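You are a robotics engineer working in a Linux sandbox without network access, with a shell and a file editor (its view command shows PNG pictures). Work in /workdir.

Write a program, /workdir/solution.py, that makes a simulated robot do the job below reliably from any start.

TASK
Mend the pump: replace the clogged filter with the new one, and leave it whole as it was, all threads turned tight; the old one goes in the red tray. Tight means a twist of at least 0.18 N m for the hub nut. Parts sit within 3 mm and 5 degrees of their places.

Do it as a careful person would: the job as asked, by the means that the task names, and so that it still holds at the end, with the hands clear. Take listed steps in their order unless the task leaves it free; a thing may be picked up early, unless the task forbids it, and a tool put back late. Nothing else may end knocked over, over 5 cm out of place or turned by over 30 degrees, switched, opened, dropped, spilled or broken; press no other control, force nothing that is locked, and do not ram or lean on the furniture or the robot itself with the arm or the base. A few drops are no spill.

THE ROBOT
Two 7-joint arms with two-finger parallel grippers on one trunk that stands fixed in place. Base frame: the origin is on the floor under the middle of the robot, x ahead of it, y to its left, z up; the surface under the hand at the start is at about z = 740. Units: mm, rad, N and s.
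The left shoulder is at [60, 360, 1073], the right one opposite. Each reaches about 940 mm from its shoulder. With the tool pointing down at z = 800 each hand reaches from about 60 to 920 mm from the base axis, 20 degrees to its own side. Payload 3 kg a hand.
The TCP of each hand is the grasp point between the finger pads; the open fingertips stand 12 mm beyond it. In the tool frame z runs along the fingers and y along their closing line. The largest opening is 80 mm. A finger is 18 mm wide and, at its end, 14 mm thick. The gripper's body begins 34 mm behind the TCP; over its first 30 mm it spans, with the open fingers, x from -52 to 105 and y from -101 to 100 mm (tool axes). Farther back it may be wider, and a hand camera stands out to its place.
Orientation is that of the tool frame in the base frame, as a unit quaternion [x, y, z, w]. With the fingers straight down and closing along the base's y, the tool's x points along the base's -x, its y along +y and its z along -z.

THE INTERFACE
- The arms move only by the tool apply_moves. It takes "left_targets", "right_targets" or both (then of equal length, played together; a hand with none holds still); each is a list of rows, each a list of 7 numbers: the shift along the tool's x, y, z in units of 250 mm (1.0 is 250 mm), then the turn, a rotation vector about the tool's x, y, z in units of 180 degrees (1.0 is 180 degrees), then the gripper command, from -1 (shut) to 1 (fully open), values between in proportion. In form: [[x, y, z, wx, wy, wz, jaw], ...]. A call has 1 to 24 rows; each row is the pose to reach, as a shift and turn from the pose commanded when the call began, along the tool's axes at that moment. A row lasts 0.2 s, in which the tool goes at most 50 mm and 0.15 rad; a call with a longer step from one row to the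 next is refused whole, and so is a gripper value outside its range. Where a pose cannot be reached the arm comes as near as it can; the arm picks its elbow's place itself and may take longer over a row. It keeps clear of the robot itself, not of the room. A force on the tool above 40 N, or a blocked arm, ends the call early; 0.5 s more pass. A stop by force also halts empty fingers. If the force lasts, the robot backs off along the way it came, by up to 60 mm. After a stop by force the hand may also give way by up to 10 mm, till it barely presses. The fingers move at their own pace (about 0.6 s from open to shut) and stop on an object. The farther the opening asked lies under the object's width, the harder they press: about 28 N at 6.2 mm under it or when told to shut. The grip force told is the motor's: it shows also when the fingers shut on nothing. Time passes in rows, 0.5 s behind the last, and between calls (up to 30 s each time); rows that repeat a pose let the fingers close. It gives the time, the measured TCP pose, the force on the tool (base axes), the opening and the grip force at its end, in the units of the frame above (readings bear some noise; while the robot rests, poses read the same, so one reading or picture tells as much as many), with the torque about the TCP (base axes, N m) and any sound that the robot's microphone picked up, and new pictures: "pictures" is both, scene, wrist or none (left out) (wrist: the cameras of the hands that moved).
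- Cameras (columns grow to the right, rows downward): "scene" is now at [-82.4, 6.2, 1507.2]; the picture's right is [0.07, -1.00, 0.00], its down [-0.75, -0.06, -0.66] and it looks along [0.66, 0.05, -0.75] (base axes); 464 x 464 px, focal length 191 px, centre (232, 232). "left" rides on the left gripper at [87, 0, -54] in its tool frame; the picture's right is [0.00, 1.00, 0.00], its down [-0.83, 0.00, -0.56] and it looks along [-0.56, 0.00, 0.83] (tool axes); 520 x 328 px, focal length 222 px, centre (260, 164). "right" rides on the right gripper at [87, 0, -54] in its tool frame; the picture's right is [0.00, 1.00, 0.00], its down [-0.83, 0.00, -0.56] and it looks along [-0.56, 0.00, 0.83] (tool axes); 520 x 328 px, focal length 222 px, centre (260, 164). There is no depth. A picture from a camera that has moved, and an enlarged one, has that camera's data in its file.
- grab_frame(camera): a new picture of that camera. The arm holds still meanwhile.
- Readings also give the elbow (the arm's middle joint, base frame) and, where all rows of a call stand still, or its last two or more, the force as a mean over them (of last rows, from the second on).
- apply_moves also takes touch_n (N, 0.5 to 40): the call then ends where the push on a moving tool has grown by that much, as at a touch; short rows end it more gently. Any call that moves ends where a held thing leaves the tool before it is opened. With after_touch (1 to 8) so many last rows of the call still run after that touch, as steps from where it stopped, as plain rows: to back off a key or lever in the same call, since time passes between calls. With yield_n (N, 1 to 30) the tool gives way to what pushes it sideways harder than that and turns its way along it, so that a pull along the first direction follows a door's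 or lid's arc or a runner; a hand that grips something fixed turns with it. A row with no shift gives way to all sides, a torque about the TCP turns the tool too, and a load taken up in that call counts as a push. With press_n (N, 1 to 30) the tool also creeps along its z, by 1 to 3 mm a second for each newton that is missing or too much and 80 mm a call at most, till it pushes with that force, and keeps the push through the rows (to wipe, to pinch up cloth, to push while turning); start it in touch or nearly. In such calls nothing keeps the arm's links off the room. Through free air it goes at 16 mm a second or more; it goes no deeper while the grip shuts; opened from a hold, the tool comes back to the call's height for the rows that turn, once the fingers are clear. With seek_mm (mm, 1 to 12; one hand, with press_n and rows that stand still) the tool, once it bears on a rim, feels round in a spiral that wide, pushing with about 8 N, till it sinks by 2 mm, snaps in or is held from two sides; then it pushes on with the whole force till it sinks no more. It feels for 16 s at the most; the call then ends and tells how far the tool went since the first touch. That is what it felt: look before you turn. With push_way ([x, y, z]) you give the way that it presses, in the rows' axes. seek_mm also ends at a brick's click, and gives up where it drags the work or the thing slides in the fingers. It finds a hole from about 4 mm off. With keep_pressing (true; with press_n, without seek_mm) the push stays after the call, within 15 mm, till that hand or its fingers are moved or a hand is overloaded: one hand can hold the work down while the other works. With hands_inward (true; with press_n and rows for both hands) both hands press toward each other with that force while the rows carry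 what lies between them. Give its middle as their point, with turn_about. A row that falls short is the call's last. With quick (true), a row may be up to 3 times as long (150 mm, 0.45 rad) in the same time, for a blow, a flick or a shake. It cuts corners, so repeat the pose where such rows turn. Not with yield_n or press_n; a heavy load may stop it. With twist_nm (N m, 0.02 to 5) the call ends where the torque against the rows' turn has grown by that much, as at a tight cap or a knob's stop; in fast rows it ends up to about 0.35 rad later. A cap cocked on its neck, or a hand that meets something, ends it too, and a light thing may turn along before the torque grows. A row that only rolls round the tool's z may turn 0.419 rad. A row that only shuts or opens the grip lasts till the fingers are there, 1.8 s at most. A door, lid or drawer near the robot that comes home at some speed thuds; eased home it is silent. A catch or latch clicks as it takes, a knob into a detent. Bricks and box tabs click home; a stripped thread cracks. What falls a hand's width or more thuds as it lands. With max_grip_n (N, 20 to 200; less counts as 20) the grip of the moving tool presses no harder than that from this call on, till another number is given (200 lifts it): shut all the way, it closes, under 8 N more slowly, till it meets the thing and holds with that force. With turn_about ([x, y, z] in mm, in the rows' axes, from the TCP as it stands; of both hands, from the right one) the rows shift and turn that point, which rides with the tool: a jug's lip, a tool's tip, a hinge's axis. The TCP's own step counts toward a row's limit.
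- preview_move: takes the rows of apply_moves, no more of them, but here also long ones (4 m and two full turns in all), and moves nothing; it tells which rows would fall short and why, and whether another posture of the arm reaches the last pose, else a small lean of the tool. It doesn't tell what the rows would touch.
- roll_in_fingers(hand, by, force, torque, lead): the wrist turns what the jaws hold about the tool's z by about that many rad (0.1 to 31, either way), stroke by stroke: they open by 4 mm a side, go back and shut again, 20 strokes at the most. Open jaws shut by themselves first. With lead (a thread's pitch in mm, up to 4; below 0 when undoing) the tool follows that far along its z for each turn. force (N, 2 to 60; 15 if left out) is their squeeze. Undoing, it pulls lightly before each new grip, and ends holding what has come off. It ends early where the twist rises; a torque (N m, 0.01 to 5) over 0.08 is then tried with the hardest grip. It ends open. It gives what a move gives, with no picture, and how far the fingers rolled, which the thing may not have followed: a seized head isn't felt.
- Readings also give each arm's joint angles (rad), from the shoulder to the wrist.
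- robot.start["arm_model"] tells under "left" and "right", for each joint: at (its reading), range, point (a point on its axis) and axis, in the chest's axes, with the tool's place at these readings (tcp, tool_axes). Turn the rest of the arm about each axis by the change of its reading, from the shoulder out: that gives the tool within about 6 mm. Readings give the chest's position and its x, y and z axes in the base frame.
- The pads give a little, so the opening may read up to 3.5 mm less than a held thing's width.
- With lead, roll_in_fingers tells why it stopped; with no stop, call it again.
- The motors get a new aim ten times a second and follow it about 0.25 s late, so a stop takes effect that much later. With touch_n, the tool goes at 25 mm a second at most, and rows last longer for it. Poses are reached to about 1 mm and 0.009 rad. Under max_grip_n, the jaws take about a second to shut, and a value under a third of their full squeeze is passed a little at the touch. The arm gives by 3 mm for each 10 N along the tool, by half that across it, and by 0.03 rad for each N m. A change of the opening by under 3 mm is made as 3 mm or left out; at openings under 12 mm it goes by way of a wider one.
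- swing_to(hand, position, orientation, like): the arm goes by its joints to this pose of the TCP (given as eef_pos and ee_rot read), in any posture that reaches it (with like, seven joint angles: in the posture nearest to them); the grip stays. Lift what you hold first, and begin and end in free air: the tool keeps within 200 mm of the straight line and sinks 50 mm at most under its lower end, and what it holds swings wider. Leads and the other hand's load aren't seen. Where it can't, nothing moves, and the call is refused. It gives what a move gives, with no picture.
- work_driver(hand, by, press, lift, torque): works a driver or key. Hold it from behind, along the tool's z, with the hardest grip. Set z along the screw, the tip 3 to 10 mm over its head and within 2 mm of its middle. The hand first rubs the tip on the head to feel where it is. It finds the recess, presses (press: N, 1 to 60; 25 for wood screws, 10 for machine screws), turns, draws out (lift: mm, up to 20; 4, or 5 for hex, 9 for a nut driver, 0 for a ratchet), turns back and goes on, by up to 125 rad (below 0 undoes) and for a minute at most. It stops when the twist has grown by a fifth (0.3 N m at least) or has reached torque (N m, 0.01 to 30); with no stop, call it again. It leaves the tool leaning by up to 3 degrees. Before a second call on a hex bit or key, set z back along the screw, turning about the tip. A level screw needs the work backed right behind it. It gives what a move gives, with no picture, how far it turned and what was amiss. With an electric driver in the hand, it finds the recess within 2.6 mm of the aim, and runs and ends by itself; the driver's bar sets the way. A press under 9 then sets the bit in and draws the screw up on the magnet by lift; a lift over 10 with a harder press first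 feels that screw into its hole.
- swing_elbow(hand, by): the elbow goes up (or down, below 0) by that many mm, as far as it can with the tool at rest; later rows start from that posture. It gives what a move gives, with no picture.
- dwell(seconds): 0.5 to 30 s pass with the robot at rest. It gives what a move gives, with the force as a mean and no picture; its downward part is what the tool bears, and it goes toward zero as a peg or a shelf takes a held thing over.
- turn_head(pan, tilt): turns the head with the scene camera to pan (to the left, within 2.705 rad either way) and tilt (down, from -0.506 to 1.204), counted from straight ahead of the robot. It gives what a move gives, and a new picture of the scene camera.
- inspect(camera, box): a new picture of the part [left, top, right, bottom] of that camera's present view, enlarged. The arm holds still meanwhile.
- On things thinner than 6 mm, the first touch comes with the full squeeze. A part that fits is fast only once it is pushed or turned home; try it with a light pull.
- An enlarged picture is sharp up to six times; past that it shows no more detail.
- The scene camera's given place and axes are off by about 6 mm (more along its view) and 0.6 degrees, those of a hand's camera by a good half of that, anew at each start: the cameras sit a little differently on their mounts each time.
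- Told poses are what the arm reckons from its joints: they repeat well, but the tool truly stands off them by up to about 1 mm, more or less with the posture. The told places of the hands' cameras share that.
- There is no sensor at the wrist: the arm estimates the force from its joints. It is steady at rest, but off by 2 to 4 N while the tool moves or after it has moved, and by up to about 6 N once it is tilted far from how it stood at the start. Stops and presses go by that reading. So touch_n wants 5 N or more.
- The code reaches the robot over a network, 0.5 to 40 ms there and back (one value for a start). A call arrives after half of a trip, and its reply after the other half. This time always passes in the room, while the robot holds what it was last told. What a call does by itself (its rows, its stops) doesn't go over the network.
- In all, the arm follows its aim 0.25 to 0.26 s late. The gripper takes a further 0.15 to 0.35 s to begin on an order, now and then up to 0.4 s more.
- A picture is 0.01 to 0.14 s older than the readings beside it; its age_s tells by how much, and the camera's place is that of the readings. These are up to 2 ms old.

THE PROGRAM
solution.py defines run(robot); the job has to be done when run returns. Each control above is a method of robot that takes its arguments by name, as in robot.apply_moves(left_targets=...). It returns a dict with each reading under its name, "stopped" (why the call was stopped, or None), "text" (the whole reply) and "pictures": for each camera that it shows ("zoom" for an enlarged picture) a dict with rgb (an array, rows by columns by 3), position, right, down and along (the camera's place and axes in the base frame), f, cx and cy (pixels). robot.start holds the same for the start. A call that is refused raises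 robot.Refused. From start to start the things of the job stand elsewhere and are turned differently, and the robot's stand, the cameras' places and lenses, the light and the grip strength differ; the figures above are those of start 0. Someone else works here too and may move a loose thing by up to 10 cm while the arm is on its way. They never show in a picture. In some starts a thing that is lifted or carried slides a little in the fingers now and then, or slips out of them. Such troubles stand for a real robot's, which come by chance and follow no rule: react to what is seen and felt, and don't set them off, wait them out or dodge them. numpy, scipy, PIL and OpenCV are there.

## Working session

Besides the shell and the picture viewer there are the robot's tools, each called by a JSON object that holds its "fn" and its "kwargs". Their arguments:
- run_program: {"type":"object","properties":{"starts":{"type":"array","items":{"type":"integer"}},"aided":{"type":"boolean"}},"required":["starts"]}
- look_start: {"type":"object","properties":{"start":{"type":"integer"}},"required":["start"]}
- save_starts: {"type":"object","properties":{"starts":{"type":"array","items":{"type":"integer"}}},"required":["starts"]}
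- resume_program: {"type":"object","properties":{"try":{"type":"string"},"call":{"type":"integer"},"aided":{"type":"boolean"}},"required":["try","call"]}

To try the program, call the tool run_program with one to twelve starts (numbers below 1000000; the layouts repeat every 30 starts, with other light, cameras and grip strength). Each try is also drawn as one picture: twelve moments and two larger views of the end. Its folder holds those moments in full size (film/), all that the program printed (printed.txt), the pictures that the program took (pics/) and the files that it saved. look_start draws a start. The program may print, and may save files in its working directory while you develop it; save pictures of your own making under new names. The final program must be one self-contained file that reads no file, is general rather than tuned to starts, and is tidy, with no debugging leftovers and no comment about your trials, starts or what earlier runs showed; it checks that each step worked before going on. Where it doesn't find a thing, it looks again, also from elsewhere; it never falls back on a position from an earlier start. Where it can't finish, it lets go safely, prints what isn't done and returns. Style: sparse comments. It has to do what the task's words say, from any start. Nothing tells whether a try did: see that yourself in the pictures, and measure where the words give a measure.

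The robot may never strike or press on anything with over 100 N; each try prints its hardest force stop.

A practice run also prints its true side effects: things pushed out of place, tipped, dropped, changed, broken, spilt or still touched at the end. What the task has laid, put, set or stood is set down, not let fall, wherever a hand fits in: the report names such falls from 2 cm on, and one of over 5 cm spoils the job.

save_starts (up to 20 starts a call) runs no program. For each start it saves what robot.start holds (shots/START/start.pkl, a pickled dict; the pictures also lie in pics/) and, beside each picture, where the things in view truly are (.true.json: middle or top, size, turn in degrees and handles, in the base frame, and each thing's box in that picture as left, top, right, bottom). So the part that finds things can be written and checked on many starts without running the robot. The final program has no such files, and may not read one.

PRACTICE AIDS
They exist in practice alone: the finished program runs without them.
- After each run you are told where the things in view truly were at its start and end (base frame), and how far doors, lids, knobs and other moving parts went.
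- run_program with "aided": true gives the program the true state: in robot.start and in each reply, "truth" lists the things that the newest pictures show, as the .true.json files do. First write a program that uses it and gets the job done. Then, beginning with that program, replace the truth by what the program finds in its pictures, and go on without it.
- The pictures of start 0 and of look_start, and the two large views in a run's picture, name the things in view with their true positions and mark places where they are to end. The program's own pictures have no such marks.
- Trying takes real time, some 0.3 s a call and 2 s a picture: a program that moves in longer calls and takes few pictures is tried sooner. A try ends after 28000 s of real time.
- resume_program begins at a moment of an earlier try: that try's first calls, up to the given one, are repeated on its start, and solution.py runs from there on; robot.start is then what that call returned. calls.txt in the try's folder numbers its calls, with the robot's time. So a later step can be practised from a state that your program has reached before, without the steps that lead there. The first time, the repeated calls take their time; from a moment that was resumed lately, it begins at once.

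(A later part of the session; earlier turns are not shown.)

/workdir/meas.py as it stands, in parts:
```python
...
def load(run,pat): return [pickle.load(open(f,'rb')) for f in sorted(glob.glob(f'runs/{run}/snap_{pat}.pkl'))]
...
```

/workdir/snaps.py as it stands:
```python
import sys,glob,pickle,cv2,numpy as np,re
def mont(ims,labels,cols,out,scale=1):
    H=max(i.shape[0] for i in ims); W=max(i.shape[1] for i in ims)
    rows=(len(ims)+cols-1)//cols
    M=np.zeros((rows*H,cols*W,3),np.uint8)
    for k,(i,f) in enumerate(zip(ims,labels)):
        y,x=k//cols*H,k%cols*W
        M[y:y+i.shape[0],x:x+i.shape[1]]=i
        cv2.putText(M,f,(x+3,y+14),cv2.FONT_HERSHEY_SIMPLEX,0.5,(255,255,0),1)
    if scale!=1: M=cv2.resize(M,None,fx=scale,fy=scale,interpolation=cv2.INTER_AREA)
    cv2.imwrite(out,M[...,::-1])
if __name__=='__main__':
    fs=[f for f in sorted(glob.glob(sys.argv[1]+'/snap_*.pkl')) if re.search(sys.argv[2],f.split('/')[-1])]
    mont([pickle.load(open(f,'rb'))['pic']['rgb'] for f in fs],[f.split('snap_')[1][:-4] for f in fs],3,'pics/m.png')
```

{"fn": "resume_program", "kwargs": {"try": "runs/012_start0", "call": 169, "aided": true}}

```text
start 0: the program ran to its end; ended at 271 s after 26 calls; force stops 0; side effects: none; picture: runs/013_start0/film.png
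truly, at the start (base frame, mm): dishwasher pump middle [585.0, 19.0, 801.0], turned -125.0 degrees; new filter middle [736.0, 318.0, 763.0], turned 151.0 degrees; blue spray arm middle [596.0, 35.0, 838.0], turned -125.0 degrees; hub nut middle [596.0, 35.0, 857.0], turned -125.0 degrees; clogged filter middle [596.0, 35.0, 809.0], turned -125.0 degrees; dwp scrap top [642.0, -278.0, 744.0], turned -85.0 degrees; red tray middle [642.0, -278.0, 752.0], turned -85.0 degrees; spare part board middle [662.0, 315.0, 744.0], turned -99.0 degrees
truly, at the end (base frame, mm): dishwasher pump middle [586.0, 19.0, 801.0], turned -125.0 degrees; new filter middle [597.0, 35.0, 821.0], turned 173.0 degrees; blue spray arm middle [370.0, -280.0, 750.0], turned -90.0 degrees; hub nut middle [431.0, -100.0, 749.0], turned -173.0 degrees; clogged filter middle [644.0, -278.0, 759.0], turned -125.0 degrees; dwp scrap top [642.0, -278.0, 744.0], turned -85.0 degrees; spare part board middle [662.0, 315.0, 744.0], turned -99.0 degrees; red tray middle [642.0, -278.0, 752.0], turned -85.0 degrees; pump leaflet middle [996.0, 132.0, 873.0], turned -95.0 degrees
, 35.0, 822.0] 173.0 1 [806.0, 839.0]
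step 2 251.2  [596.5, 34.8, 837.6] F [0.9, 0.9, -11.5] T [0.22, 0.11, 0.0] gap 38.8 [596.0, 35.0, 824.0] 173.0 1 [808.0, 841.0]
step 2 252.1  [596.4, 34.6, 844.1] F [-1.4, 2.0, -9.7] T [0.08, 0.07, -0.09] gap 38.8 [596.0, 34.0, 831.0] 173.0 1 [814.0, 847.0]
step 2 253.0  [596.7, 34.8, 845.2] F [-0.8, 1.7, -11.2] T [0.1, -0.01, -0.03] gap 38.8 [596.0, 34.0, 832.0] 173.0 1 [815.0, 848.0]
step 2 253.9  [596.4, 34.4, 847.1] F [0.1, 0.9, -10.5] T [0.22, 0.0, -0.02] gap 38.8 [597.0, 34.0, 834.0] 173.0 1 [817.0, 850.0]
step 2 254.8  [596.7, 34.4, 849.3] F [0.2, 1.3, -10.1] T [0.08, 0.06, -0.09] gap 38.8 [597.0, 34.0, 836.0] 173.0 1 [819.0, 852.0]
step -2 255.7  [596.7, 34.4, 849.4] F [-0.6, -0.3, -4.7] T [0.06, 0.06, -0.11] gap 38.8 [597.0, 34.0, 836.0] 173.0 1 [819.0, 853.0]
step -2 256.6  [596.7, 34.4, 849.4] F [-1.2, -0.2, 1.4] T [0.06, 0.11, -0.08] gap 38.8 [597.0, 34.0, 836.0] 173.0 1 [819.0, 853.0]
step -2 257.5  [596.7, 34.4, 849.4] F [-2.2, 0.5, 6.2] T [0.07, 0.11, -0.1] gap 38.8 [597.0, 34.0, 836.0] 173.0 1 [819.0, 853.0]
step -2 258.4  [596.8, 34.4, 849.3] F [-3.2, 1.6, 10.1] T [0.05, 0.16, -0.09] gap 38.8 [597.0, 34.0, 836.0] 173.0 1 [819.0, 852.0]
step -2 259.3  [597.2, 34.3, 848.6] F [-3.7, 1.7, 11.7] T [0.08, 0.11, -0.01] gap 38.8 [597.0, 34.0, 835.0] 173.0 1 [818.0, 852.0]
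step -2 260.2  [597.6, 34.3, 846.3] F [-4.2, 1.9, 12.4] T [0.15, 0.15, 0.06] gap 38.8 [597.0, 34.0, 833.0] 173.0 1 [816.0, 849.0]
step -2 261.2  [597.2, 34.3, 845.2] F [-2.3, 1.7, 12.0] T [0.2, 0.06, -0.01] gap 38.8 [597.0, 34.0, 832.0] 173.0 1 [815.0, 849.0]
step -2 262.1  [597.2, 34.5, 842.2] F [-3.7, 0.7, 11.9] T [0.28, 0.17, 0.13] gap 38.8 [597.0, 34.0, 829.0] 173.0 1 [812.0, 845.0]
step -2 263.0  [597.2, 34.4, 840.4] F [-4.0, 0.7, 12.5] T [0.34, 0.05, 0.12] gap 38.8 [597.0, 34.0, 827.0] 173.0 1 [811.0, 844.0]
step -2 263.9  [597.0, 34.6, 837.5] F [-3.8, 1.0, 12.3] T [0.2, 0.13, 0.1] gap 38.8 [597.0, 34.0, 824.0] 173.0 1 [808.0, 841.0]
step -2 264.8  [597.2, 34.7, 835.8] F [-3.9, -0.8, 12.3] T [0.46, 0.09, 0.13] gap 38.8 [597.0, 34.0, 822.0] 173.0 1 [806.0, 839.0]
step -2 265.7  [597.0, 34.5, 834.1] F [-3.2, 0.0, 11.0] T [0.34, 0.19, 0.17] gap 38.8 [597.0, 34.0, 821.0] 173.0 1 [804.0, 837.0]
rel 267.9  [597.2, 34.8, 834.7] F [0.2, -1.3, -0.3] T [0.13, 0.09, 0.08] gap 51.7 [597.0, 35.0, 821.0] 173.0 1 [804.0, 837.0]
rel 271.1  [597.0, 34.9, 834.4] F [0.0, -1.1, 0.0] T [0.11, 0.07, 0.07] gap 51.7 [597.0, 35.0, 821.0] 173.0 1 [804.0, 837.0]
```

```bash
cd /workdir; D=$(ls -d runs/* | tail -1); echo $D; cut -c1-200 $D/printed.txt | head -12; python3 snaps.py $D .
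```

```text
runs/013_start0
open 245.9  [596.4, 34.4, 833.8] F [0.1, -1.3, -1.3] T [0.16, -0.01, 0.0] gap 51.7 [597.0, 34.0, 820.0] 173.0 1 [804.0, 837.0]
grip 247.5  [596.4, 34.5, 833.7] F [0.1, -1.4, -1.1] T [0.18, -0.03, 0.01] gap 38.8 [597.0, 34.0, 820.0] 173.0 1 [804.0, 837.0]
step 2 248.4  [596.3, 34.7, 833.7] F [0.2, -1.1, -6.1] T [0.14, -0.06, -0.02] gap 38.8 [596.0, 35.0, 820.0] 173.0 1 [804.0, 837.0]
step 2 249.3  [596.2, 34.7, 833.9] F [0.3, 1.2, -11.2] T [0.16, -0.02, 0.0] gap 38.8 [596.0, 35.0, 820.0] 173.0 1 [804.0, 837.0]
step 2 250.2  [596.5, 34.6, 835.6] F [1.0, 1.2, -11.1] T [0.09, 0.07, 0.06] gap 38.8 [596.0, 35.0, 822.0] 173.0 1 [806.0, 839.0]
step 2 251.2  [596.5, 34.8, 837.6] F [0.9, 0.9, -11.5] T [0.22, 0.11, 0.0] gap 38.8 [596.0, 35.0, 824.0] 173.0 1 [808.0, 841.0]
step 2 252.1  [596.4, 34.6, 844.1] F [-1.4, 2.0, -9.7] T [0.08, 0.07, -0.09] gap 38.8 [596.0, 34.0, 831.0] 173.0 1 [814.0, 847.0]
step 2 253.0  [596.7, 34.8, 845.2] F [-0.8, 1.7, -11.2] T [0.1, -0.01, -0.03] gap 38.8 [596.0, 34.0, 832.0] 173.0 1 [815.0, 848.0]
step 2 253.9  [596.4, 34.4, 847.1] F [0.1, 0.9, -10.5] T [0.22, 0.0, -0.02] gap 38.8 [597.0, 34.0, 834.0] 173.0 1 [817.0, 850.0]
step 2 254.8  [596.7, 34.4, 849.3] F [0.2, 1.3, -10.1] T [0.08, 0.06, -0.09] gap 38.8 [597.0, 34.0, 836.0] 173.0 1 [819.0, 852.0]
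step -2 255.7  [596.7, 34.4, 849.4] F [-0.6, -0.3, -4.7] T [0.06, 0.06, -0.11] gap 38.8 [597.0, 34.0, 836.0] 173.0 1 [819.0, 853.0]
step -2 256.6  [596.7, 34.4, 849.4] F [-1.2, -0.2, 1.4] T [0.06, 0.11, -0.08] gap 38.8 [597.0, 34.0, 836.0] 173.0 1 [819.0, 853.0]
```

View /workdir/pics/m.png

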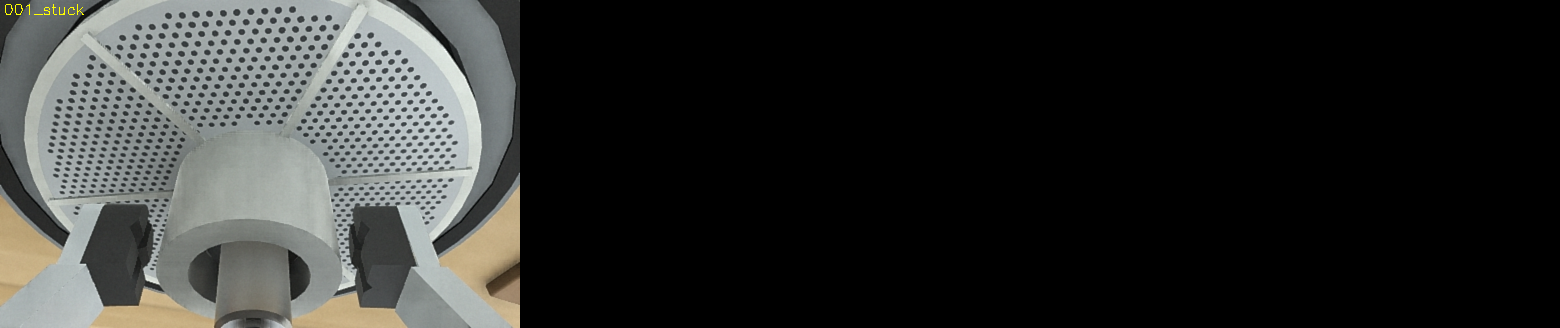

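```bash
mkdir -p /workdir/src; cd /workdir; cat > src/a_vision.py <<'E'
"""Replace the dishwasher pump's clogged filter. Units: mm, rad, N."""
from dataclasses import dataclass, field

import cv2
import numpy as np
from scipy.ndimage import gaussian_filter1d
from scipy.spatial.transform import Rotation

UP = np.array([0.0, 0.0, 1.0])
DOWN = np.diag([-1.0, 1.0, -1.0])
TABLE = 740.0

# Heights over the pump's gasket.
FILTER_SEAT, COLLAR_TOP, SHOULDER, THREAD_START, STUD_TOP = -7.0, 27.0, 46.0, 53.5, 61.0
GASKET_HEIGHT = 61.0
PITCH = 1.25


def turn(vector):
    return Rotation.from_rotvec(vector).as_matrix()


def rotvec(matrix):
    return Rotation.from_matrix(matrix).as_rotvec()


def wrap(angle, period=2 * np.pi):
    return (angle + period / 2) % period - period / 2


def heading(angle):
    return np.array([np.cos(angle), np.sin(angle), 0.0])


def lean(axis):
    """The shortest turn that takes the vertical to this axis."""
    across = np.cross(UP, axis)
    sine = np.linalg.norm(across)
    return turn(across * np.arctan2(sine, axis[2]) / max(sine, 1e-9))


def at_height(point, z):
    return np.array([point[0], point[1], z], float)


def flat_distance(a, b):
    return float(np.hypot(a[0] - b[0], a[1] - b[1]))


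@dataclass
class Pose:
    pos: np.ndarray
    rot: np.ndarray = field(default_factory=lambda: np.eye(3))

    def __matmul__(self, other):
        return Pose(self.pos + self.rot @ other.pos, self.rot @ other.rot)

    def inverse(self):
        return Pose(-self.rot.T @ self.pos, self.rot.T)

    def nudged(self, change):
        return self @ Pose(change[:3], turn(change[3:]))

    @property
    def axis(self):
        return self.rot[:, 2]

    @property
    def tilt(self):
        return float(np.arccos(np.clip(self.rot[2, 2], -1, 1)))

    @property
    def yaw(self):
        level = lean(self.axis).T @ self.rot
        return float(np.arctan2(level[1, 0], level[0, 0]))


def upright(pos, yaw=0.0):
    return Pose(np.array(pos, float), turn(UP * yaw))


class View:
    """A picture with its camera; mount is the camera's error, in its own axes."""

    def __init__(self, picture, mount):
        self.rgb = picture["rgb"].astype(np.float32)
        axes = np.array([picture["right"], picture["down"], picture["along"]], float).T
        self.told = Pose(np.array(picture["position"], float), axes)
        self.camera = self.told.nudged(mount)
        self.focal = picture["f"]
        self.middle = np.array([picture["cx"], picture["cy"]]) - 0.5

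    def pixels(self, points):
        local = (points - self.camera.pos) @ self.camera.rot
        return local[..., :2] / np.maximum(local[..., 2:], 1e-3) * self.focal + self.middle

    def colours(self, points):
        """The colours seen at a grid of points; NaN outside the picture."""
        pixels = np.clip(self.pixels(points), -9, 9999).astype(np.float32)
        return cv2.remap(self.rgb, pixels, None, cv2.INTER_LINEAR, borderValue=(np.nan,) * 3)


class Plan:
    """A view laid onto a level plane, as log colour against the table's wood."""

    def __init__(self, view, middle, reach, z, step=2.0):
        self.step = step
        ticks = np.arange(-reach, reach + step, step)
        x, y = np.meshgrid(middle[0] + ticks, middle[1] + ticks, indexing="ij")
        self.points = np.stack([x, y, np.full_like(x, z)], -1)
        logs = np.log(view.colours(self.points) + 4)
        self.seen = np.isfinite(logs).all(-1)
        warm = self.seen & (logs[..., 0] - logs[..., 2] > 0.2) & (logs[..., 0] - logs[..., 1] < 0.45)
        wood = np.median(logs[warm], axis=0) if warm.any() else np.zeros(3)
        self.tint = np.where(self.seen[..., None], logs - wood, 0).astype(np.float32)

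    def likeness(self, tint, spread):
        """How near the colours are to this one; spread is for brightness and for hue."""
        off = self.tint - np.float32(tint)
        light = off.mean(-1)
        hue = np.linalg.norm(off - light[..., None], axis=-1)
        return np.exp(-0.5 * ((light / spread[0]) ** 2 + (hue / spread[1]) ** 2)) * self.seen

    def stencil(self, reach):
        ticks = np.arange(-np.ceil(reach / self.step), np.ceil(reach / self.step) + 1) * self.step
        return np.meshgrid(ticks, ticks, indexing="ij")

    @staticmethod
    def contrast(image, inside, outside):
        kernel = inside / max(inside.sum(), 1) - outside / max(outside.sum(), 1)
        return cv2.filter2D(image.astype(np.float32), -1, kernel.astype(np.float32),
                            borderType=cv2.BORDER_CONSTANT)

    def round_score(self, image, inside, outside):
        """How far a ring stands out from the ring around it, in most directions."""
        x, y = self.stencil(outside[1])
        radius = np.hypot(x, y)
        sector = np.floor(np.arctan2(y, x) / (np.pi / 6)) % 12
        scores = [self.contrast(image, (sector == k) & (radius >= inside[0]) & (radius <= inside[1]),
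                                (sector == k) & (radius >= outside[0]) & (radius <= outside[1]))
                  for k in range(12)]
        return np.sort(scores, axis=0)[2:8].mean(0)

    def bar_score(self, image, length, width):
        """How far a bar stands out from its flanks, and in which direction it lies."""
        x, y = self.stencil(length / 2 + width)
        angles = np.arange(45) * np.pi / 45
        scores = []
        for angle in angles:
            along = abs(x * np.cos(angle) + y * np.sin(angle)) / length
            across = abs(y * np.cos(angle) - x * np.sin(angle)) / width
            around = (along < 0.6) & (across < 1.6) & ((across > 0.9) | (along > 0.53))
            scores.append(self.contrast(image, (along < 0.5) & (across < 0.5), around))
        return np.max(scores, axis=0), angles[np.argmax(scores, axis=0)]

    def peaks(self, score, least, apart, count=3):
        score = np.where(self.seen, score, -1)
        found = []
        for _ in range(count):
            cell = np.unravel_index(score.argmax(), score.shape)
            if score[cell] < least:
                break
            found.append(cell)
            score[np.linalg.norm(self.points - self.points[cell], axis=-1) < apart] = -1
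        return found


@dataclass
class Outline:
    """A wall's ground plan between two heights; its tone (RGB weights) rises along the normals."""
    points: np.ndarray
    normals: np.ndarray
    low: float
    high: float
    tone: tuple = None


def circle(radius, low, high, tone, count=72):
    normals = np.array([heading(a)[:2] for a in np.arange(count) * 2 * np.pi / count])
    return Outline(normals * radius, normals, low, high, tone)


def blade(tone):
    along = np.arange(28.0, 136.0, 4.0)
    side = np.column_stack([along, 18.3 - 0.042 * along])
    signs = [(1, 1), (1, -1), (-1, 1), (-1, -1)]
    return Outline(np.vstack([side * s for s in signs]),
                   np.vstack([np.tile((0.0, s[1]), (len(side), 1)) for s in signs]), 2.0, 14.0, tone)


LIGHTER, DARKER = (0.34, 0.33, 0.33), (-0.34, -0.33, -0.33)


@dataclass(frozen=True, eq=False)
class Part:
    """A part's frame lies in the middle of its underside, with z along its bore."""
    name: str
    outlines: tuple
    tint: tuple
    spread: tuple
    radius: float
    face: float
    height: float = 0.0
    width: float = 0.0
    hold: float = 0.0
    period: float = 0.0


PUMP = Part("pump", (circle(78.8, 0, 0, LIGHTER, 120), circle(72.3, 0, 0, DARKER, 120)),
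            (0, 0, 0), (1, 1), 82.0, 0.0)
NUT = Part("hub nut", (circle(16.1, 0, 19, LIGHTER), circle(4.2, 19, 19, LIGHTER, 24)),
           (-1.5, -1.3, -1.0), (0.6, 0.35), 16.5, 10.0, 19.0, 33.0, 13.5)
ARM = Part("spray arm", (blade((0.7, 0.0, -0.7)), circle(8.6, 19, 19, LIGHTER, 48)),
           (-0.8, -0.35, 0.25), (0.6, 0.22), 150.0, 12.0, 19.0, 42.0, 14.0, np.pi)
NEW = Part("new filter", (circle(61.5, 0, 3, (0, 0, -1), 96), circle(13.6, 31, 31, LIGHTER, 48)),
           (-0.1, 0.1, 0.45), (0.4, 0.2), 61.5, 3.0, 31.0, 41.0, 29.0, np.pi / 3)
OLD = Part("clogged filter", (circle(61.5, 0, 3, None, 96), circle(13.6, 31, 31, LIGHTER, 48)),
           (-0.65, -0.8, -1.05), (0.4, 0.2), 61.5, 3.0, 31.0, 41.0, 29.0)


def trace(view, outline, pose, window):
    """Looks across an outline for its edge. Gives rows of: ray (3), point (2), normal (2), height."""
    eye = (pose.inverse() @ view.camera).pos
    facing = ((eye[:2] - outline.points) * outline.normals).sum(1) > 0
    heights = np.where(facing, outline.low, outline.high)
    pixel = np.linalg.norm(eye) / view.focal
    step = pixel / 4
    half = int(window / step) + 6
    base = np.column_stack([outline.points, heights]) @ pose.rot.T + pose.pos
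    across = outline.normals @ pose.rot[:, :2].T * step
    colours = view.colours(base[:, None] + across[:, None] * np.arange(-half, half + 1)[:, None])
    seen = np.isfinite(colours).all((1, 2))
    slopes = gaussian_filter1d(np.nan_to_num(colours), 2.5, axis=1, order=1, mode="nearest") * 4
    slopes = slopes @ outline.tone if outline.tone else np.linalg.norm(slopes, axis=-1) / 1.7
    peak = (slopes * (1 - 0.5 * np.linspace(-1, 1, 2 * half + 1) ** 2))[:, 2:-2].argmax(1) + 2
    rows = np.arange(len(peak))
    peak += np.sign(slopes[rows, peak + 1] - slopes[rows, peak - 1]).astype(int) * (
        np.maximum(slopes[rows, peak + 1], slopes[rows, peak - 1]) > slopes[rows, peak])
    before, top, after = (slopes[rows, peak + k] for k in (-1, 0, 1))
    shift = np.clip(0.5 * (after - before) / np.maximum(2 * top - before - after, 1e-6), -1, 1)
    rays = (base + across * (peak + shift - half)[:, None] - view.camera.pos) @ view.camera.rot
    marks = np.column_stack([rays, outline.points, outline.normals, heights])
    return marks[seen & (top > 3.5)], int(seen.sum())


def misfit(marks, camera, pose):
    eye = pose.inverse() @ camera
    rays = marks[:, :3] @ eye.rot.T
    hits = eye.pos[:2] + rays[:, :2] * ((marks[:, 7] - eye.pos[2]) / rays[:, 2])[:, None]
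    return ((hits - marks[:, 3:5]) * marks[:, 5:7]).sum(1)


def fit(views, outlines, guess, play, mount_play=(0,) * 6, windows=(6, 4, 2.5, 1.5)):
    """Fits a pose, and the camera's mount if that has play, to the edges in the views.

    Gives the pose, the mount's change and, for each outline, the share of it that was found.
    """
    scale = np.array([*play, *mount_play], float)
    free = np.flatnonzero(scale)
    cameras = [view.camera for view in views]
    state = np.zeros(12)

    def misfits(at):
        pose = guess.nudged(at[:6] * scale[:6])
        eyes = [camera.nudged(at[6:] * scale[6:]) for camera in cameras]
        return [misfit(marks, eyes[i], pose) for i, marks, _ in traced]

    for window in windows:
        pose = guess.nudged(state[:6] * scale[:6])
        for view, camera in zip(views, cameras):
            view.camera = camera.nudged(state[6:] * scale[6:])
        traced = [(i, *trace(view, outline, pose, window))
                  for outline in outlines for i, view in enumerate(views)]
        for softness in (window / 2, window / 4, window / 4, window / 5):
            errors = np.concatenate(misfits(state))
            slopes = np.column_stack([(np.concatenate(misfits(state + 1e-3 * np.eye(12)[k])) - errors) / 1e-3
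                                      for k in free])
            weighted = slopes.T / (1 + (errors / softness) ** 2) ** 2
            state[free] -= np.linalg.solve(weighted @ slopes + np.eye(len(free)), weighted @ errors + state[free])
    near = np.reshape([(abs(e) < 0.7).sum() for e in misfits(state)], (len(outlines), -1)).sum(1)
    seen = np.reshape([count for _, _, count in traced], (len(outlines), -1)).sum(1)
    for view, camera in zip(views, cameras):
        view.camera = camera
    return guess.nudged(state[:6] * scale[:6]), state[6:] * scale[6:], near / np.maximum(seen, 20)


def with_ribs(view, pose):
    """The filter's pose with its x along a rib."""
    angles = np.radians(np.arange(0, 360, 0.5))
    spokes = np.array([heading(a) for a in angles])
    points = spokes[:, None] * np.arange(28.0, 55.0)[:, None] + 3.5 * UP
    light = np.median(np.nan_to_num(view.colours(points @ pose.rot.T + pose.pos).mean(-1)), axis=1)
    lines = gaussian_filter1d(light, 2, mode="wrap") - gaussian_filter1d(light, 8, mode="wrap")
    folded = np.sort(lines.reshape(6, -1), axis=0)[1:5].mean(0)
    return pose.nudged(np.array([0, 0, 0, 0, 0, wrap(angles[folded.argmax()], np.pi / 3)]))


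def spot(view, part, middle, reach, foot):
    """Rough poses of things that look like the part, with its underside at this height."""
    plan = Plan(view, middle, reach + part.radius, foot + part.face, 3.0 if part is ARM else 2.0)
    yaws = np.zeros(plan.seen.shape)
    if part is PUMP:
        score, least = plan.round_score(plan.tint.mean(-1), (65, 70.5), (73.5, 78)), 0.3
    elif part is ARM:
        (score, yaws), least = plan.bar_score(plan.likeness(part.tint, part.spread), 290, 28), 0.25
    else:
        inside = (0.55 * part.radius, 0.95 * part.radius)
        outside = (part.radius + 5, part.radius + 14)
        score, least = plan.round_score(plan.likeness(part.tint, part.spread), inside, outside), 0.2
    score[np.linalg.norm(plan.points[..., :2] - middle[:2], axis=-1) > reach] = -1
    return [upright(at_height(plan.points[cell], foot), yaws[cell]) for cell in plan.peaks(score, least, 40)]


def spot_tray(view, middle, reach):
    """The middle of the red tray, if all of it is in view."""
    plan = Plan(view, middle, reach + 130, TABLE + 15)
    red = (plan.tint[..., 0] - plan.tint[..., 1] > 0.55).astype(np.uint8)
    red = cv2.morphologyEx(red, cv2.MORPH_OPEN, np.ones((3, 3), np.uint8))
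    for contour in cv2.findContours(red, cv2.RETR_EXTERNAL, cv2.CHAIN_APPROX_SIMPLE)[0]:
        (column, row), sides, _ = cv2.minAreaRect(contour)
        if all(152 < side * plan.step < 205 for side in sides):
            return at_height(plan.points[int(round(row)), int(round(column))], TABLE)
    return None
E
cat > tv.py <<'E'
import sys,pickle,json,time; sys.path.insert(0,'src')
import a_vision as V
from a_vision import *
np.set_printoptions(precision=2,suppress=True,linewidth=170)
sc=[]
pk=Plan.peaks
def peaks(self,score,least,apart,count=3):
    c=pk(self,score.copy(),-.5,apart,count); sc[:]=[round(float(score[k]),2) for k in c]; return pk(self,score,least,apart,count)
Plan.peaks=peaks
for s in range(30):
    d=pickle.load(open(f'shots/{s}/start.pkl','rb'))
    T={t['name']:t for c in('scene','left','right') for t in json.load(open(f'shots/{s}/pics/000_{c}.true.json'))['things']}
    out=[str(s)]; t0=time.time()
    for cam,parts in(('scene',((ARM,'blue spray arm',828),(NEW,'new filter',748))),('left',((NEW,'new filter',748),))):
        v=View(d['pictures'][cam],np.zeros(6))
        for part,n,z in parts:
            r=spot(v,part,np.array([600.,0 if cam=='scene' else 300]),550 if cam=='scene' else 250,z)
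            out.append(f"{cam[0]}{n[:3]} {flat_distance(r[0].pos,T[n]['centre']) if r else -1:4.0f} {sc[:2]}"+(f" {np.degrees(wrap(r[0].yaw-np.radians(T[n]['yaw']),np.pi)):.0f}" if part is ARM and r else ''))
    r=spot_tray(View(d['pictures']['scene'],np.zeros(6)),np.array([600.,0]),550)
    out.append('tray %s'%(None if r is None else round(flat_distance(r,T['red tray']['centre']))))
    print(' | '.join(out),'%.1fs'%(time.time()-t0))
E
timeout 500 python3 tv.py
```

```text
0 | sblu   15 [0.53, 0.44] 1 | snew   12 [0.66, 0.23] | lnew    2 [0.83, 0.08] | tray 10 0.8s
1 | sblu   14 [0.56, 0.47] -2 | snew   10 [0.68, 0.26] | lnew    8 [0.76, 0.18] | tray 6 0.7s
2 | sblu    8 [0.53, 0.44] -2 | snew    9 [0.69, 0.28] | lnew    9 [0.78, 0.26] | tray 18 0.7s
3 | sblu   11 [0.62, 0.53] -1 | snew    7 [0.72, 0.27] | lnew    7 [0.85, 0.06] | tray 9 0.8s
4 | sblu    9 [0.57, 0.5] 2 | snew   17 [0.68, 0.25] | lnew    6 [0.79, 0.24] | tray 13 0.7s
5 | sblu    7 [0.6, 0.5] 0 | snew   11 [0.75, 0.23] | lnew    6 [0.82, 0.22] | tray 4 0.7s
6 | sblu   15 [0.58, 0.5] 2 | snew   24 [0.67, 0.25] | lnew    3 [0.76, 0.07] | tray 23 0.8s
7 | sblu   14 [0.52, 0.45] 1 | snew   19 [0.64, 0.22] | lnew    7 [0.77, 0.05] | tray 4 0.7s
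8 | sblu    6 [0.62, 0.52] 1 | snew    8 [0.62, 0.29] | lnew    4 [0.77, 0.05] | tray 13 0.7s
9 | sblu    6 [0.41, 0.39] -2 | snew    7 [0.69, 0.24] | lnew    4 [0.79, 0.14] | tray 14 0.8s
10 | sblu    1 [0.52, 0.43] 0 | snew    4 [0.67, 0.21] | lnew    8 [0.76, 0.17] | tray 5 0.7s
11 | sblu   13 [0.62, 0.53] 1 | snew   11 [0.74, 0.26] | lnew    6 [0.83, 0.06] | tray 12 0.7s
12 | sblu   17 [0.45, 0.38] -2 | snew   11 [0.76, 0.23] | lnew    4 [0.78, 0.22] | tray 13 0.8s
13 | sblu   19 [0.49, 0.43] -2 | snew   19 [0.7, 0.24] | lnew    8 [0.81, 0.21] | tray 20 0.7s
14 | sblu  432 [0.48, 0.45] -29 | snew   23 [0.6, 0.19] | lnew    4 [0.78, 0.07] | tray 25 0.7s
15 | sblu    4 [0.58, 0.49] 0 | snew    4 [0.67, 0.2] | lnew    4 [0.76, 0.19] | tray 5 0.8s
16 | sblu   13 [0.4, 0.36] 1 | snew   12 [0.64, 0.23] | lnew    4 [0.83, 0.21] | tray 8 0.8s
17 | sblu    9 [0.49, 0.41] 0 | snew   13 [0.63, 0.21] | lnew    4 [0.77, 0.12] | tray 11 0.7s
18 | sblu   12 [0.62, 0.53] -2 | snew   17 [0.68, 0.25] | lnew   15 [0.63, 0.14] | tray 16 0.8s
19 | sblu   18 [0.6, 0.5] 0 | snew   19 [0.68, 0.24] | lnew    7 [0.78, 0.1] | tray 20 0.7s
20 | sblu   14 [0.51, 0.46] -2 | snew   16 [0.72, 0.23] | lnew    5 [0.83, 0.05] | tray 22 0.6s
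21 | sblu   18 [0.58, 0.5] 1 | snew   11 [0.71, 0.27] | lnew    5 [0.83, 0.06] | tray 14 0.6s
22 | sblu    4 [0.55, 0.46] 0 | snew    2 [0.63, 0.19] | lnew   14 [0.55, 0.24] | tray 3 0.6s
23 | sblu   10 [0.58, 0.56] -2 | snew   11 [0.72, 0.29] | lnew    6 [0.81, 0.03] | tray 8 0.6s
24 | sblu   10 [0.49, 0.42] 1 | snew    8 [0.65, 0.34] | lnew    2 [0.8, 0.24] | tray 14 0.6s
25 | sblu    9 [0.49, 0.43] -2 | snew    6 [0.66, 0.24] | lnew    6 [0.81, 0.11] | tray 9 0.7s
26 | sblu   16 [0.53, 0.46] -1 | snew   10 [0.64, 0.24] | lnew    5 [0.8, 0.31] | tray 14 0.6s
27 | sblu   12 [0.59, 0.5] 2 | snew   11 [0.75, 0.23] | lnew    7 [0.85, 0.07] | tray 8 0.6s
28 | sblu   19 [0.57, 0.48] 0 | snew   15 [0.64, 0.26] | lnew    7 [0.74, 0.12] | tray 13 0.7s
29 | sblu   11 [0.59, 0.51] 0 | snew   10 [0.59, 0.3] | lnew    6 [0.74, 0.06] | tray 18 0.6s
```

```bash
cd /workdir; ls; ls src runs | head -40; nproc; free -g | head -2
```

```text
__pycache__
exp_reasm.py
keep
lib.py
meas.py
meas2.py
mont.py
ortho.py
pics
runs
shots
snaps.py
solution.py
src
start0
tab.py
tv.py
runs:
002_start1
004_start0
005_start0
006_start0
007_start0
008_start0
009_start0
010_start0
011_start0
012_start0
013_start0

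src:
a_vision.py
2
               total        used        free      shared  buff/cache   available
Mem:               3           0           3           0           0           3
```

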